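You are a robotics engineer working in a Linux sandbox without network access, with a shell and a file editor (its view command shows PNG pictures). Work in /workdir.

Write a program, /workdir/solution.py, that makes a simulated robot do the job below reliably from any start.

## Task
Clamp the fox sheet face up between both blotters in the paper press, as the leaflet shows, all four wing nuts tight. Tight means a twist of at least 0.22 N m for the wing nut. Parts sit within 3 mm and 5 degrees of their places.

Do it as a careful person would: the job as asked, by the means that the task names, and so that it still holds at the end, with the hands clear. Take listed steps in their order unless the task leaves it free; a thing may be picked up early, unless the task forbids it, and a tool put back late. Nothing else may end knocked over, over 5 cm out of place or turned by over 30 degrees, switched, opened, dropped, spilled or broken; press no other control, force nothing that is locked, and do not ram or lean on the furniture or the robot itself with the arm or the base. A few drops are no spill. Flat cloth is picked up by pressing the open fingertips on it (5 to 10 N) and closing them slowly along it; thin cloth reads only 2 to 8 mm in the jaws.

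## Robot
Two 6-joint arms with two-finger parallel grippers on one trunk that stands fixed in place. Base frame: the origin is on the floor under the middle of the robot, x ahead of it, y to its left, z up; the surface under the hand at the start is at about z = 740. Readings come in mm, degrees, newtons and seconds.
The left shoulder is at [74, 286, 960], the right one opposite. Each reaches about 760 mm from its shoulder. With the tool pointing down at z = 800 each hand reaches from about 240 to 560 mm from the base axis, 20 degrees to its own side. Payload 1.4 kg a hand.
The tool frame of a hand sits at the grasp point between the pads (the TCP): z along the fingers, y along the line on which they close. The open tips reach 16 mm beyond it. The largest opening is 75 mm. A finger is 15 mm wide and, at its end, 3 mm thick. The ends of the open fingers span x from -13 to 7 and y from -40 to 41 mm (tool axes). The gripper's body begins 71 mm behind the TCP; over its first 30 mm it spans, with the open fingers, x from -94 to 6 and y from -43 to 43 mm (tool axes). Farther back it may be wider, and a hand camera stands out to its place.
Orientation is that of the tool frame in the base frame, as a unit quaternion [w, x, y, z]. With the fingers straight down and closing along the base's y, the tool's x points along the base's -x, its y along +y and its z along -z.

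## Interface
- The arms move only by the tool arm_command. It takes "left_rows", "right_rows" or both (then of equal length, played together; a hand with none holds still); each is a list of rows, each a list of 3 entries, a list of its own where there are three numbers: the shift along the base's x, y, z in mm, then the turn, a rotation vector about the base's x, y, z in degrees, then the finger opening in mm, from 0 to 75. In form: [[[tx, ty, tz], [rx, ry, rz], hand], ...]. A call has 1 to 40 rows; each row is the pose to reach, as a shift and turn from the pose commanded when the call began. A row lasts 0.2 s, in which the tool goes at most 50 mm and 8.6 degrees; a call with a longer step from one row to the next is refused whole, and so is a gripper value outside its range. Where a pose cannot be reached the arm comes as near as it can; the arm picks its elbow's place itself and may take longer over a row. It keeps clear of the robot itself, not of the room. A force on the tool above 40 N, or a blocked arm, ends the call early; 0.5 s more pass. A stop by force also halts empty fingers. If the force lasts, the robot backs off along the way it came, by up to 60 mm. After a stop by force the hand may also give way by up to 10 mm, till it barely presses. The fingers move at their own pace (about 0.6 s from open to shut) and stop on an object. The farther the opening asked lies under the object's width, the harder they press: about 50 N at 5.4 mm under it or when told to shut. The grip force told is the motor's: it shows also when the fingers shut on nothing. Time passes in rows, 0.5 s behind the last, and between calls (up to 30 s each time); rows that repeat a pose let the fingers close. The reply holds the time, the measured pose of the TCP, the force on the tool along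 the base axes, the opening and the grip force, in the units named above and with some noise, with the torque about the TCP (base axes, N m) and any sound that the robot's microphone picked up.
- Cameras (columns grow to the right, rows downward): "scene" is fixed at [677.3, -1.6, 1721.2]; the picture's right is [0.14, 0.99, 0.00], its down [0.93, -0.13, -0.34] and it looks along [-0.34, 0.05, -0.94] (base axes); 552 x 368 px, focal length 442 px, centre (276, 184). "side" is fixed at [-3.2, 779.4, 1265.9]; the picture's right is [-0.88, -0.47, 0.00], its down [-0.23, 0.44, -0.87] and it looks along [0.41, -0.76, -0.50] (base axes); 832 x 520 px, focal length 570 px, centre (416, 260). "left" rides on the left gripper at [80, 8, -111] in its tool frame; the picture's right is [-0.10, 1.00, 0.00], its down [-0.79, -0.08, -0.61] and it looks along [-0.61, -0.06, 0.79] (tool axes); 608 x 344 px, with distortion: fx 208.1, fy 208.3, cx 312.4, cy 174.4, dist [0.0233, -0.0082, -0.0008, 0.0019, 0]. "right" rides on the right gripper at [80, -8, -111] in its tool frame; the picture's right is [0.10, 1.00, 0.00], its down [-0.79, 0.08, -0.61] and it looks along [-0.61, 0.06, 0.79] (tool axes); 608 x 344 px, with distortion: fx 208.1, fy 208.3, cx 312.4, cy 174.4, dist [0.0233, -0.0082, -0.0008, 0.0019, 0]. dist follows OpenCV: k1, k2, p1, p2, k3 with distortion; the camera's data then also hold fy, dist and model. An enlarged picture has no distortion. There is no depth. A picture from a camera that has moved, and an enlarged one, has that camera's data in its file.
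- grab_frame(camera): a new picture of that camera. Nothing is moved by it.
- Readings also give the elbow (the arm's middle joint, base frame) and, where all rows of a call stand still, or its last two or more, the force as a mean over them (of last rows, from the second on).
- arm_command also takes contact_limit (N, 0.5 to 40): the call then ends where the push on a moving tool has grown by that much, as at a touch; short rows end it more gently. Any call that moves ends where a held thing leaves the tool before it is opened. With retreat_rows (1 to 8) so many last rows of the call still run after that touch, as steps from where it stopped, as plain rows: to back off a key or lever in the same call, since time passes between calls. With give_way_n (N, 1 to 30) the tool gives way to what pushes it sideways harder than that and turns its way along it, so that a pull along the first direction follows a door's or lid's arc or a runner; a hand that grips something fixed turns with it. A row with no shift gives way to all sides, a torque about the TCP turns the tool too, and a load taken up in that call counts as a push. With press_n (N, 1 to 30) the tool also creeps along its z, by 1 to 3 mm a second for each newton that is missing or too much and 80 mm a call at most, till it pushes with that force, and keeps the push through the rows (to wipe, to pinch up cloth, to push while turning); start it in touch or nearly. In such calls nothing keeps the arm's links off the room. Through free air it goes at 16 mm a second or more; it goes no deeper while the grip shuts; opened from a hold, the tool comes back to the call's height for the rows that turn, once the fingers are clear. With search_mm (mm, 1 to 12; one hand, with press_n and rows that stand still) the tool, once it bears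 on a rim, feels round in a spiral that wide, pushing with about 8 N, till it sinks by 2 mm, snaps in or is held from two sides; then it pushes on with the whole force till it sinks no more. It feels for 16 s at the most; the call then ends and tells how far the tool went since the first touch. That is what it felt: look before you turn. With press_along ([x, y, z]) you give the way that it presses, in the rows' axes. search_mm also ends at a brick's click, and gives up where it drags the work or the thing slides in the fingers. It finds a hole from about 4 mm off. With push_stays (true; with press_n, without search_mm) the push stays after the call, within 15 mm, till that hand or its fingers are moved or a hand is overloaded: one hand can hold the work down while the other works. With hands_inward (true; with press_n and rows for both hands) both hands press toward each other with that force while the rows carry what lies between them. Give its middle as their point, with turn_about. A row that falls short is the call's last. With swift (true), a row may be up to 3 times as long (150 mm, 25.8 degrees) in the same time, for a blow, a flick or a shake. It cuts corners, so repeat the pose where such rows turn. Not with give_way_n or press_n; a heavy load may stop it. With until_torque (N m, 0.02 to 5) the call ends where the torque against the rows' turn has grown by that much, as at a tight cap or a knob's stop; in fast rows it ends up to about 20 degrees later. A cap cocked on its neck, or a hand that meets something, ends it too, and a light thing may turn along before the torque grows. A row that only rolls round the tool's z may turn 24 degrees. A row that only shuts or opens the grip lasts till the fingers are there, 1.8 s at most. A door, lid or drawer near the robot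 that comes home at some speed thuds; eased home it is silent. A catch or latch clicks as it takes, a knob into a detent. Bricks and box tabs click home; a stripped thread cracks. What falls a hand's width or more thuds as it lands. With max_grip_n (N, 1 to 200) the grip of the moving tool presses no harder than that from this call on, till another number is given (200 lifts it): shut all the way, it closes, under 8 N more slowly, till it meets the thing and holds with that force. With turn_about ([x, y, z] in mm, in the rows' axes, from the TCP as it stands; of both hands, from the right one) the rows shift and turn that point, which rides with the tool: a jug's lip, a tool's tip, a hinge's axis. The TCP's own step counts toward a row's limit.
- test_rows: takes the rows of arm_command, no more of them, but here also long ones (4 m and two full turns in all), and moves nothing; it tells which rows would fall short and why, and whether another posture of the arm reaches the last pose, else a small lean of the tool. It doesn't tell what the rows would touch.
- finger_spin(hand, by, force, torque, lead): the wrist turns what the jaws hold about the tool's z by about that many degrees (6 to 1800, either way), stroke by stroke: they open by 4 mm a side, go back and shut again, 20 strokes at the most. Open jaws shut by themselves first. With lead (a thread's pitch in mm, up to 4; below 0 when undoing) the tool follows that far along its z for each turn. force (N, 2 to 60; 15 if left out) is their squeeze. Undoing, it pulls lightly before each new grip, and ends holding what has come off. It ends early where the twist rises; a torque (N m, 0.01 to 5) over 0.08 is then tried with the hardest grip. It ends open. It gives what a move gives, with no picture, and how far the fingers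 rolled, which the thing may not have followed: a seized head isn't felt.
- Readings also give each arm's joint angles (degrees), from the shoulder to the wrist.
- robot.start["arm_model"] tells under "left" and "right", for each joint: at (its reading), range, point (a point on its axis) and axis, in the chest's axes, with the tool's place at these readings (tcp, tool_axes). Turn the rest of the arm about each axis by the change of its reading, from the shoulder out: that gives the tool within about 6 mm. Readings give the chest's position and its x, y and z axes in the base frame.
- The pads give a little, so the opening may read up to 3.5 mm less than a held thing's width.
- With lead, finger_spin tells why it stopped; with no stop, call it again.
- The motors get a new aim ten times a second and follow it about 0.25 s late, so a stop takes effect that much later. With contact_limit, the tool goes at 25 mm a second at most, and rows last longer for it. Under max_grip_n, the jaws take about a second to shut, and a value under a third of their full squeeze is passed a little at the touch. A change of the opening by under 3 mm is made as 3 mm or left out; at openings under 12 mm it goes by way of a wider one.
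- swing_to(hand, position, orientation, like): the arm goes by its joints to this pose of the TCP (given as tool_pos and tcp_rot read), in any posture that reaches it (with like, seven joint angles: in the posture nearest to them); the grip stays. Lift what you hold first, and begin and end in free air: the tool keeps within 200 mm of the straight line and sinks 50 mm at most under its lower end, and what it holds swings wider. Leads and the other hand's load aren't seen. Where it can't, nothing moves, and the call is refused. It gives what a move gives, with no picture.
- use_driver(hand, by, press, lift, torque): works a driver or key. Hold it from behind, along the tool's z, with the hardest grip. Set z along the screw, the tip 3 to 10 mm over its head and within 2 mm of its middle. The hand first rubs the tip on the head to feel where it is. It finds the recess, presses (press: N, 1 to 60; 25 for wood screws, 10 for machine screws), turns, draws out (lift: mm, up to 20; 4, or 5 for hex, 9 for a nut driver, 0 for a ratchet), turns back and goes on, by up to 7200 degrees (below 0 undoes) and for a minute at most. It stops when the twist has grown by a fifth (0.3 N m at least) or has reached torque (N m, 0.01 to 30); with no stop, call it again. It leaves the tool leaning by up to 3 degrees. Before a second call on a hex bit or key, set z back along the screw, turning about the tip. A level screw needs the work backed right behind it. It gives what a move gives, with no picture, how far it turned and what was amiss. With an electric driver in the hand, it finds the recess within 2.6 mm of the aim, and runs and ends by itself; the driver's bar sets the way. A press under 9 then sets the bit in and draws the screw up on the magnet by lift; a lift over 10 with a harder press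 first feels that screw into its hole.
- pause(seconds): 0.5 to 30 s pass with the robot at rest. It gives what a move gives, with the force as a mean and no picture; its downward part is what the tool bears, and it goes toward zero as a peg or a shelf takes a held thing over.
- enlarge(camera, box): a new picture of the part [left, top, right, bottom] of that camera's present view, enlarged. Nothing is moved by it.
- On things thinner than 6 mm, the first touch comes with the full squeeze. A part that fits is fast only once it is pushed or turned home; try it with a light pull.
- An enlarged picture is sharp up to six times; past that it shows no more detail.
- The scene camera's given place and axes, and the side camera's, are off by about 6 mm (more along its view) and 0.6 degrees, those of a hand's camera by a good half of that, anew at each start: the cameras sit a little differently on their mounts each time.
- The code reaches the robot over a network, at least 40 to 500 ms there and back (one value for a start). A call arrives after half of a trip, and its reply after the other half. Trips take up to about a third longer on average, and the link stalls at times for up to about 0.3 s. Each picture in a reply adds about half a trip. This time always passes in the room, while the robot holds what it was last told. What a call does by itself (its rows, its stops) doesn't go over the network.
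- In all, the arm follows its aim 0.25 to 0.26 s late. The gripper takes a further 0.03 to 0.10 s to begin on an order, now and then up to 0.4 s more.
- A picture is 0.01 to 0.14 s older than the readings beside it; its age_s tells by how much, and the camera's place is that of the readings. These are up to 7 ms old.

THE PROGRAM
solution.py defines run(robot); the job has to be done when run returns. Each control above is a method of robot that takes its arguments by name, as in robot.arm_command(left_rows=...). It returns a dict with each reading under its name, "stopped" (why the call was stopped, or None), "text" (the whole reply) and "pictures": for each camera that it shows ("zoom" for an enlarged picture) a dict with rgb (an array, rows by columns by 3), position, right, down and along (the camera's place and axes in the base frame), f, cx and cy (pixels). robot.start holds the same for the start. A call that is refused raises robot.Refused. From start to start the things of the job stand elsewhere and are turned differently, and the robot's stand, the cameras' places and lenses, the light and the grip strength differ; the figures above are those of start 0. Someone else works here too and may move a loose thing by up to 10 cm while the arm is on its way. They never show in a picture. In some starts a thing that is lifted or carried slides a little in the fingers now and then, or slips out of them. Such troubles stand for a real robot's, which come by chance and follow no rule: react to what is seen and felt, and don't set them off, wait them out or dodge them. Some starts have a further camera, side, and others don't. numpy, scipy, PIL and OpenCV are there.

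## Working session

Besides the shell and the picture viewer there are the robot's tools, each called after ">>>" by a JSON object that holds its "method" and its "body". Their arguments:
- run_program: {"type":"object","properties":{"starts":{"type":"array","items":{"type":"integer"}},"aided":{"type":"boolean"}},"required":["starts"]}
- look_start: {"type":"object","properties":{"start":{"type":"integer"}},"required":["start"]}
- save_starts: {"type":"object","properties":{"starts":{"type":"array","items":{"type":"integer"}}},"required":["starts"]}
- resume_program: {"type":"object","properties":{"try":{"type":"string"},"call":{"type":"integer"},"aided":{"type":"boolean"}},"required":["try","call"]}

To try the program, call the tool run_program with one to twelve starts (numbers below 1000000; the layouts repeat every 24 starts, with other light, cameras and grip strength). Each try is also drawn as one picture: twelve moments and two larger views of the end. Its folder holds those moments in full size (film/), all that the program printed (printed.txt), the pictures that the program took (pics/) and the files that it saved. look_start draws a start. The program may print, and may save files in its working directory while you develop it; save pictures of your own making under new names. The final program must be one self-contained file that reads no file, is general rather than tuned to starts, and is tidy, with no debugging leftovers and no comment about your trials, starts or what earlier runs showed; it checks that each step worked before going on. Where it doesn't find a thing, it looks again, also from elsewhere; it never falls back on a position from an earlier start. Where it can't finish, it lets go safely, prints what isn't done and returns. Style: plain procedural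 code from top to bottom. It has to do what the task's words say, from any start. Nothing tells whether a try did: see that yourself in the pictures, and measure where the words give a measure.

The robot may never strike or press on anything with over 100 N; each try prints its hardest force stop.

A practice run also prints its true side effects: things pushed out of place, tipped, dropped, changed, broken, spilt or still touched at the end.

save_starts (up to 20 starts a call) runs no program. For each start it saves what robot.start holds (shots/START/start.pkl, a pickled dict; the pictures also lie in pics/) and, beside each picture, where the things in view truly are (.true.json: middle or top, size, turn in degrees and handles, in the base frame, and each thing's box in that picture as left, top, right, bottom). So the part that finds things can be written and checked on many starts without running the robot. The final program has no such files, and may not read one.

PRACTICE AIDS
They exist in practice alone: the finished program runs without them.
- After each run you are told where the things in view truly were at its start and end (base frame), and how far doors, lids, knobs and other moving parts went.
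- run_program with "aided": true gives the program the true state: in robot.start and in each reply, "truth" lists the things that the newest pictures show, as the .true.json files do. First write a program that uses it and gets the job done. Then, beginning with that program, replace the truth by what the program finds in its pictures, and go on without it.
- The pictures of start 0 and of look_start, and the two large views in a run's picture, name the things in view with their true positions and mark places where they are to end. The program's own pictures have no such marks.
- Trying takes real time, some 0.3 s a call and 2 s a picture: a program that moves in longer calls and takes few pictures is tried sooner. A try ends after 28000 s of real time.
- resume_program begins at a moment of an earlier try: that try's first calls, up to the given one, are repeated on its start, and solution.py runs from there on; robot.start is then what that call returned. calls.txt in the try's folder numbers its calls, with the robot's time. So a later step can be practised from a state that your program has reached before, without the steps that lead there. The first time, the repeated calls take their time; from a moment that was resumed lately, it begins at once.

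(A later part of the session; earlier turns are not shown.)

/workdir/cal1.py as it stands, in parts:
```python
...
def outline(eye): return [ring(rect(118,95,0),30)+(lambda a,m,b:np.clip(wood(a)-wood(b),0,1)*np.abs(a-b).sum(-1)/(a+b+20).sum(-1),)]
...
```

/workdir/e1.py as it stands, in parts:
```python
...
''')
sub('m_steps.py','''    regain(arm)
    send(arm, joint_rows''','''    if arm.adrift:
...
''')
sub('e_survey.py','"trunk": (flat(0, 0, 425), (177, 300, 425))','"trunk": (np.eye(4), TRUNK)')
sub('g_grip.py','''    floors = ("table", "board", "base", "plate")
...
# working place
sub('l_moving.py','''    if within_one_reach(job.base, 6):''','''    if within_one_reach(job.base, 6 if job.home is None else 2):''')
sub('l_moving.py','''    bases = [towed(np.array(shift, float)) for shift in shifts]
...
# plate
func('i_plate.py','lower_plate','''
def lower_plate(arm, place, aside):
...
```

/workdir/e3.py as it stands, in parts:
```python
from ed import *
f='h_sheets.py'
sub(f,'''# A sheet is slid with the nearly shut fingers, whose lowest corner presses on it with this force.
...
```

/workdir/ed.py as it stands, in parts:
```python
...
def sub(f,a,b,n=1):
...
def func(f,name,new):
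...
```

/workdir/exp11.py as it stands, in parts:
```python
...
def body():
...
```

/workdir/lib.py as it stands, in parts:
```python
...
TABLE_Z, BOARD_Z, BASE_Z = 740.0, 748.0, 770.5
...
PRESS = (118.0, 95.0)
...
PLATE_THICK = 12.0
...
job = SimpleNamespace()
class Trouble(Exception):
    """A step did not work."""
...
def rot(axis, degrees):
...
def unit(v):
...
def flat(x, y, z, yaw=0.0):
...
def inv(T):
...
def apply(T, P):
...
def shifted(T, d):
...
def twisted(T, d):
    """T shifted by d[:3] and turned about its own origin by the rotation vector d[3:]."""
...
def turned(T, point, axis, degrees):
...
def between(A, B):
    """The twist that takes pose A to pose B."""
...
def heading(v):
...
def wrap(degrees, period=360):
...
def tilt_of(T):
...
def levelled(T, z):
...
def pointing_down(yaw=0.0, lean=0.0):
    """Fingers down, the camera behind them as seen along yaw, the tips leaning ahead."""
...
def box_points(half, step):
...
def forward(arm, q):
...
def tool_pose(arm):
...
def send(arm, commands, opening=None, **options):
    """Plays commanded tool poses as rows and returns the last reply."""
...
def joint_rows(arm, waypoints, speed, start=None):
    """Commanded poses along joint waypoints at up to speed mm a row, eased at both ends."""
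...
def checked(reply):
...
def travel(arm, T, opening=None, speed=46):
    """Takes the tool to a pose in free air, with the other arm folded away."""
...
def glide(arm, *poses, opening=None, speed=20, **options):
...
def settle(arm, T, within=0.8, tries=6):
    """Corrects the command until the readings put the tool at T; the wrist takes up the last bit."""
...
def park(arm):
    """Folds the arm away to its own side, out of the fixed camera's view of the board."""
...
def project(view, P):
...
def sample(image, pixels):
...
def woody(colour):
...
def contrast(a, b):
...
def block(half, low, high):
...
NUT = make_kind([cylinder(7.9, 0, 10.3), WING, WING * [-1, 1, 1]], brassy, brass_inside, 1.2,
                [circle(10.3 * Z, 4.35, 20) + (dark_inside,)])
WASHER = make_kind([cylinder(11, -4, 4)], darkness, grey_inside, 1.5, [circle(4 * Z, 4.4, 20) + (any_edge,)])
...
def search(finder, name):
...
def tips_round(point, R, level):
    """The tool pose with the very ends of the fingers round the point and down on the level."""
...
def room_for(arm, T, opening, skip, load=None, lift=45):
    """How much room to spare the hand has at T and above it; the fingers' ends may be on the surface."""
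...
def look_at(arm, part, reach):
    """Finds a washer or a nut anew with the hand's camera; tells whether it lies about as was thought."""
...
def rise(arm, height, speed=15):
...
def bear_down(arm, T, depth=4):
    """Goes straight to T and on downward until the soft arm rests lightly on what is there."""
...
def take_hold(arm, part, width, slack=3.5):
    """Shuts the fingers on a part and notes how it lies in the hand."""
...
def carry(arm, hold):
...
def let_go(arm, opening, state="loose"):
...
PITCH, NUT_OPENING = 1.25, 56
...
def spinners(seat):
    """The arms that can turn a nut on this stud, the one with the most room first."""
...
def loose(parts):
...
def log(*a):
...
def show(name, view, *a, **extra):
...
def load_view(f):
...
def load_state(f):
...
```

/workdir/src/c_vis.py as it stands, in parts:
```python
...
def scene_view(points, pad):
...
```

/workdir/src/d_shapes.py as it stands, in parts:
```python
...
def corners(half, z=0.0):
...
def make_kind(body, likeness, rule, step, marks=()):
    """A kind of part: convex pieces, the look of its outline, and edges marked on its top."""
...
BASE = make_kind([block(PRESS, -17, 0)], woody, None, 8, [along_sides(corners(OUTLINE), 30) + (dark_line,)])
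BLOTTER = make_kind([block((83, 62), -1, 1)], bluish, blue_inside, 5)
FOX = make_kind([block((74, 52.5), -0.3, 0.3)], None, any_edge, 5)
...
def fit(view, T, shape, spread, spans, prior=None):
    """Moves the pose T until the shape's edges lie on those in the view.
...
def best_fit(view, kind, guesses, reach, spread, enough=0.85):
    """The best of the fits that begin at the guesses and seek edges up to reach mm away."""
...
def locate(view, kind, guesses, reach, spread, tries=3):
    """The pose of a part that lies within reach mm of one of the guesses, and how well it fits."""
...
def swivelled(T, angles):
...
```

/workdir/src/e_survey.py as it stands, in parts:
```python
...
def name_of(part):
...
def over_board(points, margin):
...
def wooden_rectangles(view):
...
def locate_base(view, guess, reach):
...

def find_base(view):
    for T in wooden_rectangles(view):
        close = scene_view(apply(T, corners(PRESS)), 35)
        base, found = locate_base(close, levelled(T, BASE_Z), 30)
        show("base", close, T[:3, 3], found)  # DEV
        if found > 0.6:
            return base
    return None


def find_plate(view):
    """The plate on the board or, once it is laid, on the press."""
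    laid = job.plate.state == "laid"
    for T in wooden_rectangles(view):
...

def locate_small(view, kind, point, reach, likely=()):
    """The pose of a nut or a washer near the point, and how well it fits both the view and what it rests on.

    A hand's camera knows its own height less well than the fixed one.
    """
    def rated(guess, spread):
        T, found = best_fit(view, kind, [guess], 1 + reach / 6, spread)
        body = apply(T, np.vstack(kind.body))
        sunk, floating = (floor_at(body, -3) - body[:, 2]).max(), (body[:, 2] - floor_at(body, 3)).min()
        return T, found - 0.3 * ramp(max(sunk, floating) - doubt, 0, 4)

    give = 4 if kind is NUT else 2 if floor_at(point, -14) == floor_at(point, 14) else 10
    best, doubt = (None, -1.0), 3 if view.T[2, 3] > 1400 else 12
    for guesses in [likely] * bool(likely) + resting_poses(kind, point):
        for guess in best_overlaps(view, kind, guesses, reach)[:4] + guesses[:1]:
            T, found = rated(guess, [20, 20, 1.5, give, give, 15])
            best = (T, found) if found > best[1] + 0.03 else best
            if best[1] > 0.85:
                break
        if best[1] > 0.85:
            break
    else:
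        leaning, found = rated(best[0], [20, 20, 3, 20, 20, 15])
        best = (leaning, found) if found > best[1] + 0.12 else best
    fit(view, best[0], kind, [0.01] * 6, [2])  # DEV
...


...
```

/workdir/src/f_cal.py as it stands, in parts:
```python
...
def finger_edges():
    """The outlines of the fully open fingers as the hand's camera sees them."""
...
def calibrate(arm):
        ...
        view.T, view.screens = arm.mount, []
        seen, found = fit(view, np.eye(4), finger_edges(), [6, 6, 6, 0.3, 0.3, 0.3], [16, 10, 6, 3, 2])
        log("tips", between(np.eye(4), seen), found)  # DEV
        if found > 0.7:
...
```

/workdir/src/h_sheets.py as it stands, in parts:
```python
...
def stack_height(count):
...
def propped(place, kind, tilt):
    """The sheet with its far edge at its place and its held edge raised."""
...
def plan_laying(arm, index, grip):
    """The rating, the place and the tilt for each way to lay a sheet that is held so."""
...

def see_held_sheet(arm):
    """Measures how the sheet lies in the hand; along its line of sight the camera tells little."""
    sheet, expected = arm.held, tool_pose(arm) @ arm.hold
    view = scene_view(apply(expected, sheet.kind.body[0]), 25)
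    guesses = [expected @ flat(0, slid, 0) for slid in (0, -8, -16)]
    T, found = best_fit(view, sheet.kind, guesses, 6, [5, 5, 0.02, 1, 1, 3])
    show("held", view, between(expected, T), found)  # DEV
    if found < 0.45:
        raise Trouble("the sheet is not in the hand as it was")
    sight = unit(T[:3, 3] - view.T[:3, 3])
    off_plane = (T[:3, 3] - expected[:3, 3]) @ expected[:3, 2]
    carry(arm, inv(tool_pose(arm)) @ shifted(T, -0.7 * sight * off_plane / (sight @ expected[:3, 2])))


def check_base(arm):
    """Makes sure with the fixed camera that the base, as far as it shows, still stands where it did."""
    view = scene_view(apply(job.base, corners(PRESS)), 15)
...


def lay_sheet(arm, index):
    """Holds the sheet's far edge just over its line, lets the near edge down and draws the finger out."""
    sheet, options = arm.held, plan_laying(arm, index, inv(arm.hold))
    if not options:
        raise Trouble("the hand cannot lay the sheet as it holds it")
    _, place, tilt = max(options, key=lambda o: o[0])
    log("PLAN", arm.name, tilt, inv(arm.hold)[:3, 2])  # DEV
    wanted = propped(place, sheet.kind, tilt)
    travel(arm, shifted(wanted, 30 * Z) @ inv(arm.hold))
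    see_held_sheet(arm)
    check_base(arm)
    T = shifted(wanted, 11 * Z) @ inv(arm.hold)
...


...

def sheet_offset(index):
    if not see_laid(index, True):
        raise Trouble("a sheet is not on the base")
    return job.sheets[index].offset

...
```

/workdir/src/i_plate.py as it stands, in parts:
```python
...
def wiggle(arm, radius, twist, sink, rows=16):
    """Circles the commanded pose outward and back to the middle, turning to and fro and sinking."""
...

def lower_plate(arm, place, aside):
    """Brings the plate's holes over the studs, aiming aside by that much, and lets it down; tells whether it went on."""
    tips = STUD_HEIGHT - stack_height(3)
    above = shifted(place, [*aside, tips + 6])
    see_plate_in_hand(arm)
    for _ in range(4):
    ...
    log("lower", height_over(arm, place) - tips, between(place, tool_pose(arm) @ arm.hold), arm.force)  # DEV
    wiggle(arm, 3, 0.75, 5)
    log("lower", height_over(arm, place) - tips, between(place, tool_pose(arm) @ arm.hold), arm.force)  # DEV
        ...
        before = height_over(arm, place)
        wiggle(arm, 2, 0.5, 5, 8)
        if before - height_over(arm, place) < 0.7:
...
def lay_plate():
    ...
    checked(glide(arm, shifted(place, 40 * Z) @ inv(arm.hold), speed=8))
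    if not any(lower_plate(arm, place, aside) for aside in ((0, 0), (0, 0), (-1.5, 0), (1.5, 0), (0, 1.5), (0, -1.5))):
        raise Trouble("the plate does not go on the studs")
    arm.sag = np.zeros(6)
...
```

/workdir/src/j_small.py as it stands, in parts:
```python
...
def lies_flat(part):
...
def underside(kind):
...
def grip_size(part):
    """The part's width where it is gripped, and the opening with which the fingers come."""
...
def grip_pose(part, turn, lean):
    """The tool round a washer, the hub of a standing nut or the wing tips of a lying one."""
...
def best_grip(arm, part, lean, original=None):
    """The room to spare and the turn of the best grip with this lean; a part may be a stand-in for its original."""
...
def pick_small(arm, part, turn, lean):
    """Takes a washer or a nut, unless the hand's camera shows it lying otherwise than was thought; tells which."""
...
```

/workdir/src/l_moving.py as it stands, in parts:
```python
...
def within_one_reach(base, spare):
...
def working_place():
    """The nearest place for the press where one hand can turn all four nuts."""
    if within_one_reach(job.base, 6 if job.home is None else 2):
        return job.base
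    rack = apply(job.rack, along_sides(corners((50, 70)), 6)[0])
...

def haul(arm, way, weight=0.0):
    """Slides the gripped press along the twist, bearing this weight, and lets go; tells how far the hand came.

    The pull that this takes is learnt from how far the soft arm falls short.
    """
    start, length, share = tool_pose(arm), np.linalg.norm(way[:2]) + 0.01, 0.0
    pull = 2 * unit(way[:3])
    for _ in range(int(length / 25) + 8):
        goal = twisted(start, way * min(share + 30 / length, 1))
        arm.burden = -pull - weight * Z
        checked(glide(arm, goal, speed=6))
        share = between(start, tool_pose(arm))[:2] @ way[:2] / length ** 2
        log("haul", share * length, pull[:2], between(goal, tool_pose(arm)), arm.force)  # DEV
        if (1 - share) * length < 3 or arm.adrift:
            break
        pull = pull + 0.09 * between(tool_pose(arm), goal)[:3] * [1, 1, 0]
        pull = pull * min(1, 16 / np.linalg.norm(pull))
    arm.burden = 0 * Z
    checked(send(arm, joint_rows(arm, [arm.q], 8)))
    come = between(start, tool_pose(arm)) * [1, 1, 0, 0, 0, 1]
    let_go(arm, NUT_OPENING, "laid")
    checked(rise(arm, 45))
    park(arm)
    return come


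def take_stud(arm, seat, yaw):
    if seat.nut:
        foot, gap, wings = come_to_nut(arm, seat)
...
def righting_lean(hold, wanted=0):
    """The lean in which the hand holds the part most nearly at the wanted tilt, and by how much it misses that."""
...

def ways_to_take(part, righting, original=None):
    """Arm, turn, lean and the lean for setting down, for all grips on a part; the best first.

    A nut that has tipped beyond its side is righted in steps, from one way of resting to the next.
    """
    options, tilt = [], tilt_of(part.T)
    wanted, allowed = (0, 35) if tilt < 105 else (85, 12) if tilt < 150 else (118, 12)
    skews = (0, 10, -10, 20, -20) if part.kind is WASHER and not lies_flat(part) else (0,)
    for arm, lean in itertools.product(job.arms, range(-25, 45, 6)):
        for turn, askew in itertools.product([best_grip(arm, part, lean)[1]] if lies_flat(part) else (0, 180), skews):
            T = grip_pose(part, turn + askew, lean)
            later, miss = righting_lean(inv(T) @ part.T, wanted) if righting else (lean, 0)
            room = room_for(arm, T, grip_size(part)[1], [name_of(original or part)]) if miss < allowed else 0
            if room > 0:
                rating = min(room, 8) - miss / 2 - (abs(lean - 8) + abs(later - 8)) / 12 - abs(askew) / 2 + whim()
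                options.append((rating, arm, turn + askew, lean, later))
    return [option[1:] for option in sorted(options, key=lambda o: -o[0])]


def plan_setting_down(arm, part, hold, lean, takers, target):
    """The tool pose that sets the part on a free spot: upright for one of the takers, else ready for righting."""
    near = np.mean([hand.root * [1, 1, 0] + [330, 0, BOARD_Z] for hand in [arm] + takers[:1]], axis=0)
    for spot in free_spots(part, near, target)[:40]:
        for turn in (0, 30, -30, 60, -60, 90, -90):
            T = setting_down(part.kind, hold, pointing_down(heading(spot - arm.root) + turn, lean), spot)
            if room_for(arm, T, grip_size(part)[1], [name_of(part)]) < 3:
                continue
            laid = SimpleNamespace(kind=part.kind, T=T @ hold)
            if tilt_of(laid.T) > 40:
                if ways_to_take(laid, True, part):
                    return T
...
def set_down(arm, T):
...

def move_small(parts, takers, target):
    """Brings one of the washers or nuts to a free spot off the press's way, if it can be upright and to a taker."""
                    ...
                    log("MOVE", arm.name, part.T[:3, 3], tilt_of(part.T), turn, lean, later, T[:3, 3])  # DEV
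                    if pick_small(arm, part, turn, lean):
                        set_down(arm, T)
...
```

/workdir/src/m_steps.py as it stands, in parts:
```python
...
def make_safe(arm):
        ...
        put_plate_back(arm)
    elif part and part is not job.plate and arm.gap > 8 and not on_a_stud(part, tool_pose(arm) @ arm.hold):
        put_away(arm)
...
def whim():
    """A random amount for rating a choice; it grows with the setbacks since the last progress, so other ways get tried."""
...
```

```bash
cd /workdir && cat ed.py && cat > p1.py <<'E'
from ed import *
# calibration: finger edges
sub('f_cal.py','''        seen, found = fit(view, np.eye(4), finger_edges(), [6, 6, 6, 0.3, 0.3, 0.3], [16, 10, 6, 3, 2])
''','''        guesses = [arm.mount @ inv(mount) for mount in mounts[-1:]]
        guesses += [flat(*shift) for shift in itertools.product((0, 6, -6), (0, 4, -4), (0, 6, -6))]
        seen, found = best_fit(view, finger_edges(), guesses, 5, [6, 6, 6, 0.3, 0.3, 0.3])
''')
# base
sub('c_vis.py' if False else 'd_shapes.py','''BLOTTER = make_kind(''','''RIMMED_BASE = make_kind(BASE.body, woody, any_edge, 8, BASE.marks)
BLOTTER = make_kind(''')
func('e_survey.py','find_base','''def find_base(view):
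    """The base by the outline on its top; once its height is known, also by its rim, as sheets may hide that outline."""
    for T in wooden_rectangles(view):
        close, T = scene_view(apply(T, corners(PRESS)), 35), levelled(T, BASE_Z)
        if job.base is None:
            base, found = locate_base(close, T, 30)
        else:
            base, found = locate(close, RIMMED_BASE, swivelled(T, (0, -4, 4)), 30, [30, 30, 0.02, 0.02, 0.02, 5])
        show("base", close, T[:3, 3], found)  # DEV
        if found > 0.6:
            return base
    return None
''')
func('h_sheets.py','check_base','''def check_base():
    """Makes sure with the fixed camera that the base, as far as it shows, still stands where it did."""
    view = scene_view(apply(job.base, corners(PRESS)), 15)
    view.screens += [apply(tool_pose(arm) @ arm.hold, arm.held.kind.body[0]) for arm in job.arms if arm.held]
    T, found = fit(view, job.base, RIMMED_BASE, [3, 3, 0.02, 0.02, 0.02, 1], [8, 5, 3])
    show("base", view, between(job.base, T), found)  # DEV
    if found < 0.25 or np.linalg.norm(between(job.base, T)) > (3.5 if found < 0.6 else 0.9):
        raise Trouble("the base is not where it was")
''')
sub('h_sheets.py','    check_base(arm)\n','    check_base()\n')
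sub('h_sheets.py','''def sheet_offset(index):
''','''def sheet_offset(index):
    check_base()
''')
func('h_sheets.py','see_held_sheet','''def see_held_sheet(arm):
    """Measures how the sheet lies in the hand, and tells how far it has slid; along its sight the camera tells little."""
    sheet, expected, pinch = arm.held, tool_pose(arm) @ arm.hold, apply(tool_pose(arm), 10 * Z)
    near, far = [(0, y, 0) for y in (0, -8, -16)], itertools.product(range(-42, 43, 12), (0, -10, -20), range(-20, 21, 10))
    for pad, slips, enough in ((25, near, 0.6), (70, far, 0.45)):
        view = scene_view(apply(expected, sheet.kind.body[0]), pad)
        guesses = [turned(expected @ flat(x, y, 0), pinch, expected[:3, 2], turn) for x, y, turn in slips]
        T, found = best_fit(view, sheet.kind, guesses, 6, [5, 5, 0.02, 1, 1, 3])
        show("held", view, between(expected, T), found)  # DEV
        if found > enough:
            sight = unit(T[:3, 3] - view.T[:3, 3])
            off_plane = (T[:3, 3] - expected[:3, 3]) @ expected[:3, 2]
            carry(arm, inv(tool_pose(arm)) @ shifted(T, -0.7 * sight * off_plane / (sight @ expected[:3, 2])))
            return np.linalg.norm(between(expected, tool_pose(arm) @ arm.hold))
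    raise Trouble("the sheet is not in the hand as it was")
''')
# hauling
func('l_moving.py','haul','''def haul(arm, way, weight=0.0):
    """Slides the gripped press along the twist, bearing this weight, and lets go; tells how far the hand came.

    The pull that this takes is learnt from how far the soft arm falls short or runs ahead.
    """
    start, length, share = tool_pose(arm), np.linalg.norm(way[:2]) + 0.01, 0.0
    pull = 2 * unit(way[:3])
    for _ in range(int(length / 20) + 10):
        step = 30 if (1 - share) * length > 50 else 15
        goal = twisted(start, way * min(share + step / length, 1))
        goal[2, 3] = tool_pose(arm)[2, 3]
        arm.burden = -pull - weight * Z
        checked(glide(arm, goal, speed=6))
        share = between(start, tool_pose(arm))[:2] @ way[:2] / length ** 2
        log("haul", share * length, pull[:2], between(goal, tool_pose(arm)), arm.force)  # DEV
        if (1 - share) * length < 3 or arm.adrift:
            break
        short = between(tool_pose(arm), goal)[:3] * [1, 1, 0]
        pull = pull + (0.09 if short @ pull > 0 else 0.16) * short
        pull = pull * min(1, 16 / np.linalg.norm(pull))
    arm.burden = 0 * Z
    checked(send(arm, joint_rows(arm, [arm.q], 8)))
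    come = between(start, tool_pose(arm)) * [1, 1, 0, 0, 0, 1]
    let_go(arm, NUT_OPENING, "laid")
    checked(rise(arm, 45))
    park(arm)
    return come
''')
sub('l_moving.py','''    if within_one_reach(job.base, 6 if job.home is None else 2):
''','''    if within_one_reach(job.base, 6 if job.home is None else 2) and over_board(job.base[:3, 3], -22):
''')
# plate
func('i_plate.py','wiggle','''def wiggle(arm, radius, sink):
    """Circles the commanded pose outward and back to the middle, turning to and fro and sinking."""
    commands, rows = [], int(4 * radius + 2)
    for i in range(1, rows + 1):
        size, phase = radius * np.sin(np.pi * i / rows), i * np.pi / max(3, 0.6 * radius)
        shift = [size * np.cos(phase), size * np.sin(phase), -sink * min(1, 2 * i / rows)]
        commands.append(twisted(arm.command, np.r_[shift, 0, 0, size / 4 * np.sin(0.63 * phase)]))
    return checked(send(arm, commands))
''')
sub('i_plate.py','def lower_plate(arm, place, aside):','def lower_plate(arm, place, farther, radius):')
sub('i_plate.py','''    """Brings the plate's holes over the studs, aiming aside by that much, and lets it down; tells whether it went on."""''','''    """Aims the plate's holes that much beyond the studs and lets it down, circling; tells whether it went on."""''')
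sub('i_plate.py','''    above = shifted(place, [*aside, tips + 6])
''','''    above = shifted(place, farther * unit((place[:3, 3] - arm.root) * [1, 1, 0]) + (tips + 6) * Z)
''')
sub('i_plate.py','wiggle(arm, 3, 0.75, 5)','wiggle(arm, radius, 5)')
sub('i_plate.py','wiggle(arm, 2, 0.5, 5, 8)','wiggle(arm, 2, 5)')
sub('i_plate.py','''    if not any(lower_plate(arm, place, aside) for aside in ((0, 0), (0, 0), (-1.5, 0), (1.5, 0), (0, 1.5), (0, -1.5))):
''','''    tries = ((0, 3.5), (-2, 5), (-1, 8), (-3.5, 5), (1.5, 6), (-1, 9.5))
    if not any(lower_plate(arm, place, farther, radius) for farther, radius in tries):
''')
E
python3 p1.py && grep -h '_held' runs/04[789]*/log.txt runs/050*/log.txt | awk '{print $NF}' | sort -n | awk '{a[NR]=$1} END{print NR; for(i=1;i<=NR;i+=int(NR/20)) printf "%s ",a[i]}'; echo; grep -h '_base \[' runs/04[789]*/log.txt runs/050*/log.txt| grep -v '\[ *[0-9]\{3\}\.' | sed 's/.*_base \[//; s/\]//' | awk '{d=sqrt($1*$1+$2*$2+$6*$6); if(d>0.5) print d, $NF}' | sort -n | tail -12
```

```text
import re
def sub(f,a,b,n=1):
    f='/workdir/src/'+f
    s=open(f).read(); assert a in s,(f,a); open(f,'w').write(s.replace(a,b) if n==0 else s.replace(a,b,n))
def func(f,name,new):
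    f='/workdir/src/'+f
    s=open(f).read()
    m=re.search(r'^def %s\(.*?(?=^\n\n(?:def |# -|[A-Z_]+ = )|\Z)'%name,s,re.S|re.M); assert m,(f,name)
    tail=s[m.end():]
    new=new.strip('\n')
    open(f,'w').write(s[:m.start()]+(new+'\n'+(tail if tail else '\n\n') if new else tail[2:]))
175
0.35 0.47 0.61 0.77 0.82 0.88 0.93 0.97 0.98 0.99 0.99 0.99 0.99 1.00 1.00 1.00 1.00 1.00 1.00 1.00 1.00 1.00 
0.645058 0.87
0.663099 0.71
0.696994 0.93
1.25579 0.91
5.91288 0.42
```

```bash
cd /workdir && cat > p2.py <<'E'
from ed import *
sub('h_sheets.py','''    sheet, options = arm.held, plan_laying(arm, index, inv(arm.hold))
    if not options:
        raise Trouble("the hand cannot lay the sheet as it holds it")
    _, place, tilt = max(options, key=lambda o: o[0])
    log("PLAN", arm.name, tilt, inv(arm.hold)[:3, 2])  # DEV
    wanted = propped(place, sheet.kind, tilt)
    travel(arm, shifted(wanted, 30 * Z) @ inv(arm.hold))
    see_held_sheet(arm)
''','''    sheet = arm.held
    for _ in range(3):
        options = plan_laying(arm, index, inv(arm.hold))
        if not options:
            raise Trouble("the hand cannot lay the sheet as it holds it")
        _, place, tilt = max(options, key=lambda o: o[0])
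        log("PLAN", arm.name, tilt, inv(arm.hold)[:3, 2])  # DEV
        wanted = propped(place, sheet.kind, tilt)
        travel(arm, shifted(wanted, 30 * Z) @ inv(arm.hold))
        if see_held_sheet(arm) < 15:
            break
''')
func('j_small.py','grip_size','''def grip_size(part, turn=0):
    """The part's width where it is gripped, and the opening with which the fingers come."""
    if part.kind is WASHER:
        return 22, 36
    if turn % 180:
        width = np.ptp(apply(part.T, np.vstack(NUT.body)) @ grip_pose(part, turn, 0)[:3, 1])
        return width, width + 12
    return (16, 30) if lies_flat(part) else (39.5, 54)
''')
func('j_small.py','grip_pose','''def grip_pose(part, turn, lean, back=0):
    """The tool round a washer, the hub of a standing nut or the wing tips of a lying one; it may stay back by some mm."""
    T = part.T
    if lies_flat(part):
        bottom = apply(T, underside(part.kind) * Z)
        point, yaw, level = bottom + 4 * Z, heading(T[:3, 0]), bottom[2]
    elif part.kind is WASHER:
        point, yaw, level = apply(T, 3 * Z), heading(T[:3, 2]), max(BOARD_Z, T[2, 3] - 9)
    else:
        point, yaw, level = apply(T, 12 * Z), heading(T[:3, 0]) + 90, apply(T, np.vstack(NUT.body))[:, 2].min()
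    return tips_round(point - back * rot(Z, yaw + turn)[:, 0], pointing_down(yaw + turn, lean), level)
''')
func('j_small.py','pick_small','''def pick_small(arm, part, turn, lean, back=0):
    """Takes a washer or a nut, unless the hand's camera shows it lying otherwise than was thought; tells which."""
    width, opening = grip_size(part, turn)
    travel(arm, shifted(grip_pose(part, turn, lean, back), 42 * Z), opening)
    if not look_at(arm, part, 18):
        return False
    above = shifted(grip_pose(part, turn, lean, back), (np.ptp(apply(part.T, np.vstack(part.kind.body))[:, 2]) + 4) * Z)
    checked(glide(arm, above))
    settle(arm, above, 1.2)
    if not look_at(arm, part, 6):
        checked(rise(arm, 25))
        return False
    T = grip_pose(part, turn, lean, back)
    bear_down(arm, T)
    log("down", between(T, tool_pose(arm)), arm.force)  # DEV
    if tool_pose(arm)[2, 3] > T[2, 3] + 4:
        raise Trouble("the fingers did not get down beside the part")
    take_hold(arm, part, width, width - 3 if back or part.kind is NUT and turn % 180 else 3.5)
    carry(arm, inv(T) @ part.T)
    checked(send(arm, [forward(arm, arm.q)]))
    checked(rise(arm, 35))
    return True
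''')
func('l_moving.py','ways_to_take','''def ways_to_take(part, righting, original=None):
    """Arm, grip (turn and lean) and the lean for setting down, for the proper grips on a part; the best first.

    A nut that has tipped beyond its side is righted in steps, from one way of resting to the next.
    """
    options, tilt = [], tilt_of(part.T)
    wanted, allowed = (0, 35) if tilt < 105 else (85, 12) if tilt < 150 else (118, 12)
    skews = (0, 10, -10, 20, -20) if part.kind is WASHER and not lies_flat(part) else (0,)
    for arm, lean in itertools.product(job.arms, range(-25, 45, 6)):
        for turn, askew in itertools.product([best_grip(arm, part, lean)[1]] if lies_flat(part) else (0, 180), skews):
            T = grip_pose(part, turn + askew, lean)
            later, miss = righting_lean(inv(T) @ part.T, wanted) if righting else (lean, 0)
            room = room_for(arm, T, grip_size(part)[1], [name_of(original or part)]) if miss < allowed else 0
            if room > 0:
                rating = min(room, 8) - miss / 2 - (abs(lean - 8) + abs(later - 8)) / 12 - abs(askew) / 2 + whim()
                options.append((rating, arm, (turn + askew, lean), later))
    return [option[1:] for option in sorted(options, key=lambda o: -o[0])]


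def ways_to_pinch(part):
    """The same for any way at all to get the fingertips round a part that is hemmed in."""
    options = []
    for arm, grip in itertools.product(job.arms, itertools.product(range(0, 360, 15), range(-24, 45, 11), (0, 5, -5))):
        turn, lean, back = grip
        room = room_for(arm, grip_pose(part, *grip), grip_size(part, turn)[1], [name_of(part)])
        if room > 0:
            rating = min(room, 5) - abs(back) / 3 - abs(lean - 8) / 12 - abs(wrap(turn, 90)) / 30 + whim()
            options.append((rating, arm, grip, lean))
    return [option[1:] for option in sorted(options, key=lambda o: -o[0])]
''')
func('l_moving.py','move_small','''def moves_for(parts, takers):
    """Parts, each with ways to take it and with the hands that should reach it afterwards; the most useful first."""
    for righting, wanted in ((True, takers), (True, []), (False, [])):
        for part in parts:
            if wanted is takers or not lies_flat(part):
                yield part, ways_to_take(part, righting), wanted
    for part in parts:
        yield part, ways_to_pinch(part), []


def move_small(parts, takers, target):
    """Brings one of the washers or nuts to a free spot off the press's way, if it can be upright and to a taker."""
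    for part, ways, wanted in moves_for(parts, takers):
        for arm, grip, later in ways[:12]:
            T = plan_setting_down(arm, part, inv(grip_pose(part, *grip)) @ part.T, later, wanted, target)
            if T is not None:
                log("MOVE", arm.name, part.T[:3, 3], tilt_of(part.T), grip, later, T[:3, 3])  # DEV
                if pick_small(arm, part, *grip):
                    set_down(arm, T)
                return
    raise Trouble("no hand can move a loose part to a better place")
''')
sub('e_survey.py','''def locate_small(view, kind''','''def press_in_front(view, point):
    """The body of the press, if that can hide a part which stands beside it at this point."""
    eye, spot = apply(inv(job.base), [view.T[:3, 3], point])[:, :2]
    beside = np.abs(spot) > PRESS
    if not beside.any() or (beside & (eye * np.sign(spot) > PRESS)).any():
        return []
    return [apply(job.base, block(PRESS, -17, (stack_height(3) + PLATE_THICK) * job.closed))]


def locate_small(view, kind''')
sub('e_survey.py','''    give = 4 if kind is NUT else''','''    view.screens = view.screens + press_in_front(view, point)
    give = 4 if kind is NUT else''')
sub('m_steps.py','arm.gap > 8 and not on_a_stud','arm.gap > 2 and not on_a_stud')
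E
python3 p2.py; python3 build.py; cat t20.py; grep -n 'TROUBLE' runs/047_start56/log.txt runs/047_start51/log.txt | cut -c1-170; tail -5 runs/047_start56/printed.txt
```

```text
# re-run locate_small on saved small/look views
from off import *
import sys,re,time
run=sys.argv[1]; st=sys.argv[2]; lo,hi=int(sys.argv[3]),int(sys.argv[4])
load_state(f'{run}/state_{st}.pkl')
lines={l.split('] ',1)[1].split()[0]:l.strip() for l in open(run+'/log.txt') if re.search(r'\] \d+_(small|look)',l)}
out=[]
for f in sorted(glob.glob(run+'/dbg/*_small.pkl')+glob.glob(run+'/dbg/*_look.pkl')):
    n=f.split('/')[-1][:-4]
    if not lo<=int(n.split('_')[0])<=hi: continue
    v=load_view(f)
    c=back_project(v,np.array(v.image.shape[1::-1])/2,754)
    if 'small' in n:
        c[:2]=[float(x) for x in re.findall(r'-?\d+\.',lines[n].split(n)[1])[:2]]
    kind=NUT if sys.argv[5]=='n' else WASHER
    if (brassy(v.image).mean()>0.004)!=(kind is NUT) and 'small' in n: continue
    t0=time.time();T,found=locate_small(v,kind,c,14 if 'small' in n else 18)
    print(n,T[:3,3],'t%.0f'%tilt_of(T),'%.2f'%found,'%.1fs'%(time.time()-t0),'|',lines[n].split(n)[1][-48:])
    cv2.imwrite(f'pics/o_{n}.jpg',overlay(v))
runs/047_start56/log.txt:198:[350 #320] TROUBLE stack_sheets Trouble('a sheet is not on the base')
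runs/047_start56/log.txt:521:[950 #764] TROUBLE put_nuts Trouble('the arm was stopped: stopped in row 17 (left hand): the held thing left the tool; the commanded pose is 
runs/047_start56/log.txt:662:[1404 #995] TROUBLE put_nuts Trouble('no hand can move a loose part to a better place')
runs/047_start56/log.txt:676:[1428 #1020] TROUBLE put_nuts Trouble('no hand can move a loose part to a better place')
runs/047_start56/log.txt:690:[1452 #1045] TROUBLE put_nuts Trouble('no hand can move a loose part to a better place')
runs/047_start56/log.txt:703:[1474 #1066] TROUBLE put_nuts Trouble('a part is not where it was seen')
runs/047_start56/log.txt:716:[1496 #1087] TROUBLE put_nuts Trouble('a part is not where it was seen')
runs/047_start56/log.txt:729:[1518 #1108] TROUBLE put_nuts Trouble('a part is not where it was seen')
runs/047_start56/log.txt:743:[1541 #1133] TROUBLE put_nuts Trouble('no hand can move a loose part to a better place')
runs/047_start56/log.txt:758:[1565 #1157] TROUBLE put_nuts Trouble('a part is not where it was seen')
runs/047_start51/log.txt:242:[450 #390] TROUBLE stack_sheets Trouble('a sheet is not on the base')
runs/047_start51/log.txt:390:[716 #635] TROUBLE stack_sheets Trouble('a sheet could not be brought to its place')
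runs/047_start51/log.txt:577:[990 #914] TROUBLE lay_plate Trouble('the plate does not go on the studs')
runs/047_start51/log.txt:685:[1159 #1071] TROUBLE lay_plate Trouble('the plate does not go on the studs')
runs/047_start51/log.txt:708:[1204 #1109] TROUBLE lay_plate Trouble('the arm was stopped: stopped in row 11 (left hand): the held thing left the tool; the commanded pose 
runs/047_start51/log.txt:1021:[1764 #1526] TROUBLE put_nuts Trouble('the arm was stopped: stopped in row 7 (right hand): the held thing left the tool; the commanded pose 
runs/047_start51/log.txt:1074:[1891 #1623] TROUBLE put_nuts Trouble('the arm was stopped: stopped in row 1 (left hand): the held thing left the tool; the commanded pose i
runs/047_start51/log.txt:1157:[2081 #1735] TROUBLE put_nuts Trouble('a washer or a nut does not go on its stud')
runs/047_start51/log.txt:1179:[2124 #1774] TROUBLE put_nuts Trouble('the arm was stopped: stopped in row 6 (left hand): the held thing left the tool; the commanded pose i
runs/047_start51/log.txt:1210:[2197 #1830] TROUBLE put_nuts Trouble('a stud is not where it was seen')
runs/047_start51/log.txt:1340:[2628 #2040] TROUBLE put_nuts Trouble('no hand can move a loose part to a better place')
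runs/047_start51/log.txt:1349:[2640 #2057] TROUBLE put_nuts Trouble('no hand can move a loose part to a better place')
runs/047_start51/log.txt:1357:[2651 #2072] TROUBLE put_nuts Trouble('no hand can move a loose part to a better place')
runs/047_start51/log.txt:1365:[2662 #2087] TROUBLE put_nuts Trouble('no hand can move a loose part to a better place')
runs/047_start51/log.txt:1373:[2673 #2102] TROUBLE put_nuts Trouble('no hand can move a loose part to a better place')
runs/047_start51/log.txt:1381:[2683 #2117] TROUBLE put_nuts Trouble('no hand can move a loose part to a better place')
runs/047_start51/log.txt:1389:[2694 #2132] TROUBLE put_nuts Trouble('no hand can move a loose part to a better place')
runs/047_start51/log.txt:1397:[2705 #2147] TROUBLE put_nuts Trouble('no hand can move a loose part to a better place')
Not done: putting on the nuts, tightening the nuts, sliding the press back to its place (a part is not where it was seen).
```

```bash
cd /workdir && sed -n 655,716p runs/047_start56/log.txt | grep -v census | cut -c1-160 | head -36; cat > t40.py <<'E'
from off import *
import lib,sys,time
lib.log=print
lib.pick_small=lambda arm,part,*g: print('pick',arm.name,g) or False
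for f in ['runs/047_start56/state_trouble995.pkl','runs/047_start56/state_trouble1045.pkl','runs/047_start51/state_trouble2040.pkl','runs/047_start51/state_trouble2087.pkl']:
    load_state(f); job.setbacks=0
    print(f,[(apply(inv(job.base),n.T[:3,3]).round(0),round(tilt_of(n.T)),round(heading(n.T[:3,0])-heading(job.base[:3,0]))) for n in loose(job.nuts)])
    t=time.time()
    try: lib.move_small(loose(job.nuts),spinners([s for s in job.seats if not s.nut][0]),job.base)
    except Trouble as e: print(e)
    print(time.time()-t)
E
python3 t40.py
```

```text
[1382 #986] hub [ 0.48 -0.02  1.16] 14.60
[1387 #987] stroke 180 179.50 0.04 14.60 None
[1397 #991] hub [-0.6   1.19  2.1 ] 14.60
[1401 #992] stroke 111.34 110.90 0.05 13.80 None
[1402 #994] 310_washer [ 1.87  6.63 -4.  ] 0.85
[1402 #994] 311_nut -0.36 -156.89 0.95
[1404 #995] snapshot down3
[1404 #995] TROUBLE put_nuts Trouble('no hand can move a loose part to a better place')
[1404 #995] snapshot trouble995
[1413 #1002] regain left False [-1.39 -0.53 -1.57 -0.18  0.27  0.03]
[1416 #1005] 312_plate [452. 294. 762.] 0.73
[1416 #1012] 317_small [458. 400.] 0.22 [452.63 404.08 747.97] 3.78 0.35
[1416 #1013] 318_small [456. 386.] 0.11 [455.24 385.4  786.9 ] 3.29 0.55
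[1416 #1015] 319_small [458. 400.] 0.22 [451.52 402.01 768.2 ] 177.28 0.38
[1416 #1016] 320_small [456. 386.] 0.11 [455.22 385.36 786.92] 3.23 0.54
[1424 #1017] regain left False [ 0.42 -0.41 -1.23 -0.31 -0.16  0.19]
[1428 #1020] 321_small [462. 394.] 0.72 [461.2  399.91 748.98] 1.06 0.79
[1428 #1020] TROUBLE put_nuts Trouble('no hand can move a loose part to a better place')
[1428 #1020] snapshot trouble1020
[1437 #1027] regain left False [-0.18  0.17 -1.29 -0.23  0.05  0.17]
[1440 #1030] 322_plate [452. 296. 762.] 0.74
[1440 #1037] 327_small [458. 400.] 0.24 [452.61 404.07 747.97] 3.75 0.35
[1440 #1038] 328_small [456. 386.] 0.11 [455.29 385.38 786.91] 3.01 0.53
[1440 #1040] 329_small [458. 400.] 0.23 [452.62 404.06 747.97] 3.76 0.35
[1440 #1041] 330_small [456. 386.] 0.10 [455.21 385.38 786.92] 3.39 0.55
[1448 #1042] regain left False [ 0.04 -0.7  -1.95 -0.37 -0.07  0.03]
[1452 #1045] 331_small [460. 394.] 0.72 [459.7  399.3  748.57] 1.13 0.81
[1452 #1045] TROUBLE put_nuts Trouble('no hand can move a loose part to a better place')
[1452 #1045] snapshot trouble1045
[1461 #1052] regain left False [ 2.55 -0.04  1.33  0.16 -0.53 -0.08]
[1464 #1055] 332_plate [452. 294. 762.] 0.71
[1464 #1062] 337_small [458. 400.] 0.22 [452.63 404.04 747.96] 3.88 0.35
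[1464 #1063] 338_small [456. 386.] 0.10 [455.23 385.37 786.93] 3.28 0.55
[1464 #1063] NUT left [455.23 385.37 786.93] 180 3
[1470 #1064] regain left False [-0.14 -1.55 -2.25 -0.47 -0.05  0.05]
[1474 #1066] 339_look [-17.    17.82  12.23 122.04   0.43   9.24] 0.18
runs/047_start56/state_trouble995.pkl [(array([ 18., 104., -22.]), 2, 169)]
MOVE left [462.06 395.18 748.04] 2.1648613168049406 (285, -13, -5) -13 [402.8  460.21 766.1 ]
pick left (285, -13, -5)
1.1540560722351074
runs/047_start56/state_trouble1045.pkl [(array([ 14., 107., -22.]), 1, 169)]
MOVE left [459.7  399.3  748.57] 1.1308264757043256 (285, -13, 0) -13 [398.23 457.92 765.96]
pick left (285, -13, 0)
1.2629966735839844
runs/047_start51/state_trouble2040.pkl [(array([ 29., 107., -22.]), 0, 3)]
MOVE left [456.16 364.98 748.15] 0.4938191222895836 (90, -13, 0) -13 [393.65 422.2  765.87]
pick left (90, -13, 0)
1.2074127197265625
runs/047_start51/state_trouble2087.pkl [(array([ 32., 110., -22.]), 0, 2)]
MOVE left [456.31 365.1  748.1 ] 0.23008206599273215 (90, -13, 0) -13 [453.43 403.95 765.83]
pick left (90, -13, 0)
1.442467451095581
```

```bash
cd /workdir && python3 t20.py runs/047_start56 trouble1020 317 340 n | cut -c1-150; python3 mm.py 3 0.7 pics/o_317_small.jpg pics/o_318_small.jpg pics/o_321_small.jpg
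```

```text
317_small [462.42 395.25 748.  ] t1 0.69 0.6s | 458. 400.] 0.22 [452.63 404.08 747.97] 3.78 0.35
318_small [455.24 385.4  786.9 ] t3 0.55 0.7s | 456. 386.] 0.11 [455.24 385.4  786.9 ] 3.29 0.55
319_small [462.44 395.26 748.02] t1 0.66 0.7s | 8. 400.] 0.22 [451.52 402.01 768.2 ] 177.28 0.38
320_small [455.22 385.36 786.92] t3 0.54 0.7s | 456. 386.] 0.11 [455.22 385.36 786.92] 3.23 0.54
321_small [461.2  399.91 748.98] t1 0.79 0.6s | 462. 394.] 0.72 [461.2  399.91 748.98] 1.06 0.79
327_small [462.44 395.27 748.02] t1 0.66 0.7s | 458. 400.] 0.24 [452.61 404.07 747.97] 3.75 0.35
328_small [455.29 385.38 786.91] t3 0.53 0.9s | 456. 386.] 0.11 [455.29 385.38 786.91] 3.01 0.53
329_small [462.48 395.25 748.04] t1 0.68 0.8s | 458. 400.] 0.23 [452.62 404.06 747.97] 3.76 0.35
330_small [455.21 385.38 786.92] t3 0.55 0.7s | 456. 386.] 0.10 [455.21 385.38 786.92] 3.39 0.55
331_small [459.7  399.3  748.57] t1 0.81 0.6s | 460. 394.] 0.72 [459.7  399.3  748.57] 1.13 0.81
337_small [462.51 395.23 748.01] t1 0.69 0.7s | 458. 400.] 0.22 [452.63 404.04 747.96] 3.88 0.35
338_small [455.23 385.37 786.93] t3 0.55 0.8s | 456. 386.] 0.10 [455.23 385.37 786.93] 3.28 0.55
339_look [482.56 391.55 807.33] t178 0.13 0.5s | [-17.    17.82  12.23 122.04   0.43   9.24] 0.18
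```

View /workdir/pics/m.png

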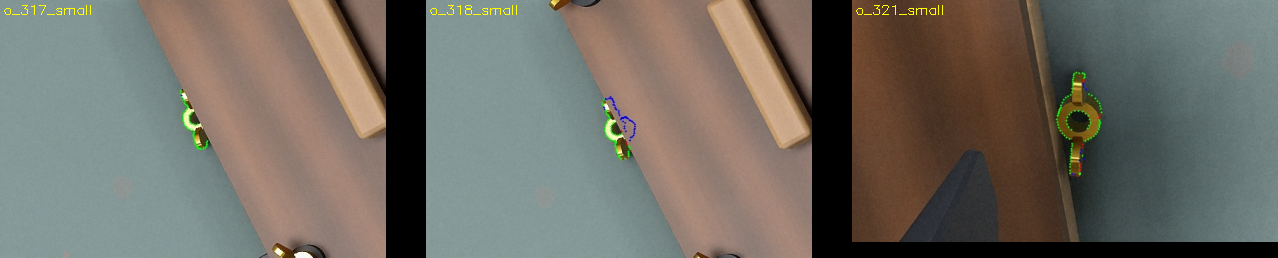

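```bash
cd /workdir && cat > t41.py <<'E'
from off import *
import re
ims=[]
for d in sorted(glob.glob('runs/047*')):
    try: load_state(d+'/state_cal.pkl')
    except: continue
    L=[l for l in open(d+'/log.txt') if re.search(r'_laid 1 ',l)]
    if not L: continue
    n=L[0].split('] ',1)[1].split()[0]; o=[float(x) for x in re.search(r'_laid \d \[(.*?)\]',L[0]).group(1).split()]
    v=load_view(f'{d}/dbg/{n}.pkl')
    T=job.base@flat(o[0],o[1],2.5,o[2])
    P=apply(T,box_points((60,40,0),2))
    c=sample(v.image,project(v,P))
    white=np.percentile(c,90,axis=0)
    print(d,np.mean(contrast(c,white)>0.12).round(2), np.mean(woody(c)>0.5).round(2))
    g=np.stack(np.meshgrid(np.arange(-90,90,.8),np.arange(-70,70,.8)),-1)
    ims.append(sample(v.image,project(v,apply(T,np.dstack([g,0*g[...,0]]))))[:,:,::-1])
ims+= [0*ims[0]]*(-len(ims)%4)
cv2.imwrite('pics/a.png',np.vstack([np.hstack(ims[i:i+4]) for i in range(0,len(ims),4)]))
E
python3 t41.py
```

```text
runs/047_start50 0.11 0.24
runs/047_start51 0.12 0.23
runs/047_start53 0.12 0.24
runs/047_start56 0.12 0.23
runs/047_start58 0.12 0.3
runs/047_start59 0.13 0.25
runs/047_start61 0.11 0.24
runs/047_start63 0.12 0.22
runs/047_start67 0.12 0.24
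runs/047_start68 0.11 0.26
runs/047_start69 0.11 0.24[ WARN:0@0.389] global loadsave.cpp:1063 imwrite_ Unsupported depth image for selected encoder is fallbacked to CV_8U.
```

View /workdir/pics/a.png

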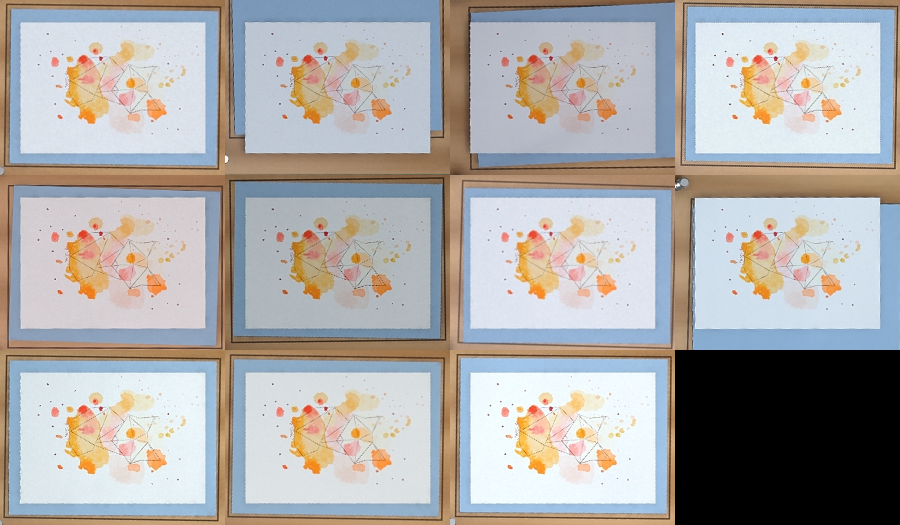

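```bash
cd /workdir && python3 -c "
import json
for t in json.load(open('start0/pics/000_scene.true.json')) if isinstance(json.load(open('start0/pics/000_scene.true.json')),list) else [json.load(open('start0/pics/000_scene.true.json'))]:
    print(str(t)[:330])
" | head -24; ls pics | grep -i leaf; ls runs/047_start58 | grep -v state | head
```

```text
calls.txt
dbg
film
film.png
log.txt
moves.pkl
pics
printed.txt
solution.pyTraceback (most recent call last):
  File "<string>", line 3, in <module>
    for t in json.load(open('start0/pics/000_scene.true.json')) if isinstance(json.load(open('start0/pics/000_scene.true.json')),list) else [json.load(open('start0/pics/000_scene.true.json'))]:
                                                                                        ~~~~^^^^^^^^^^^^^^^^^^^^^^^^^^^^^^^^^^^
FileNotFoundError: [Errno 2] No such file or directory: 'start0/pics/000_scene.true.json'
```

```bash
cd /workdir && ls shots/0/pics; python3 -c "
import json
d=json.load(open('shots/0/pics/000_scene.true.json'))
for t in (d if isinstance(d,list) else d.get('things',[d])):
    if 'nut' not in str(t) and 'washer' not in str(t): print(str(t)[:300])
" | head -14; python3 - <<'E'
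import json
for s in range(24):
    d=json.load(open(f'/workdir/shots/{s}/pics/000_scene.true.json'))
    d=d if isinstance(d,list) else d['things']
    print(s,[(t['name'][-5:],t.get('yaw')) for t in d if t['name'] in ('press base','fox sheet','press plate')],end=' | ')
E
```

```text
000_left.json
000_left.png
000_left.true.json
000_right.json
000_right.png
000_right.true.json
000_scene.json
000_scene.png
000_scene.true.json
000_side.json
000_side.png
000_side.true.json
{'name': 'press base', 'centre': [503.0, 34.0, 776.0], 'size': [190.0, 236.0, 57.0], 'yaw': -87.0, 'tilt': 0, 'foot_top_z': [748.0, 805.0], 'box': [222, 199, 331, 324]}
{'name': 'blotter', 'centre': [483.0, -158.0, 815.0], 'size': [124.0, 166.0, 2.0], 'yaw': 90.0, 'tilt': 92, 'foot_top_z': [753.0, 877.0], 'box': [171, 211, 189, 303]}
{'name': 'fox sheet', 'centre': [483.0, -111.0, 805.0], 'size': [105.0, 148.0, 1.0], 'yaw': -90.0, 'tilt': 88, 'foot_top_z': [753.0, 858.0], 'box': [195, 215, 212, 295]}
{'name': 'blotter', 'centre': [483.0, -208.0, 815.0], 'size': [124.0, 166.0, 2.0], 'yaw': 90.0, 'tilt': 92, 'foot_top_z': [753.0, 877.0], 'box': [146, 215, 165, 307]}
{'name': 'press plate', 'centre': [469.0, 273.0, 767.0], 'size': [190.0, 236.0, 38.0], 'yaw': -3.0, 'tilt': 0, 'foot_top_z': [748.0, 786.0], 'box': [319, 182, 440, 277]}
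{'name': 'press drawing board', 'centre': [438.0, 100.0, 744.0], 'size': [790.0, 320.0, 8.0], 'yaw': -90.0, 'tilt': 0, 'foot_top_z': [740.0, 748.0], 'box': [120, 140, 490, 329]}
{'name': 'sheet holder', 'centre': [483.0, -160.0, 762.0], 'size': [140.0, 100.0, 28.0], 'yaw': -90.0, 'tilt': 0, 'foot_top_z': [748.0, 776.0], 'box': [159, 235, 220, 291]}
0 [(' base', -87.0), ('sheet', -90.0), ('plate', -3.0)] | 1 [(' base', -90.0), ('sheet', -90.0), ('plate', -90.0)] | 2 [(' base', -90.0), ('sheet', -90.0), ('plate', 0.0)] | 3 [(' base', -90.0), ('sheet', -90.0), ('plate', -86.0)] | 4 [(' base', -90.0), ('sheet', -90.0), ('plate', 83.0)] | 5 [(' base', -91.0), ('sheet', -90.0), ('plate', -96.0)] | 6 [(' base', -90.0), ('sheet', -90.0), ('plate', -90.0)] | 7 [(' base', -90.0), ('sheet', -90.0), ('plate', -90.0)] | 8 [(' base', -90.0), ('sheet', -90.0), ('plate', -90.0)] | 9 [(' base', -90.0), ('sheet', -90.0), ('plate', -90.0)] | 10 [(' base', -90.0), ('sheet', -90.0), ('plate', -2.0)] | 11 [(' base', -90.0), ('sheet', -90.0), ('plate', 163.0)] | 12 [(' base', -90.0), ('sheet', -90.0), ('plate', 30.0)] | 13 [(' base', -90.0), ('sheet', -90.0), ('plate', -90.0)] | 14 [(' base', -90.0), ('sheet', -90.0), ('plate', -2.0)] | 15 [(' base', -90.0), ('sheet', -90.0), ('plate', -90.0)] | 16 [(' base', -90.0), ('sheet', -90.0), ('plate', 3.0)] | 17 [(' base', -90.0), ('sheet', -90.0), ('plate', -90.0)] | 18 [(' base', -90.0), ('sheet', -90.0), ('plate', -90.0)] | 19 [(' base', -90.0), ('sheet', -90.0), ('plate', 2.0)] | 20 [(' base', -89.0), ('sheet', -90.0), ('plate', -177.0)] | 21 [(' base', -90.0), ('sheet', -90.0), ('plate', 92.0)] | 22 [(' base', 179.0), ('sheet', -90.0), ('plate', -170.0)] | 23 [(' base', 75.0), ('sheet', -90.0), ('plate', -90.0)] | 
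```

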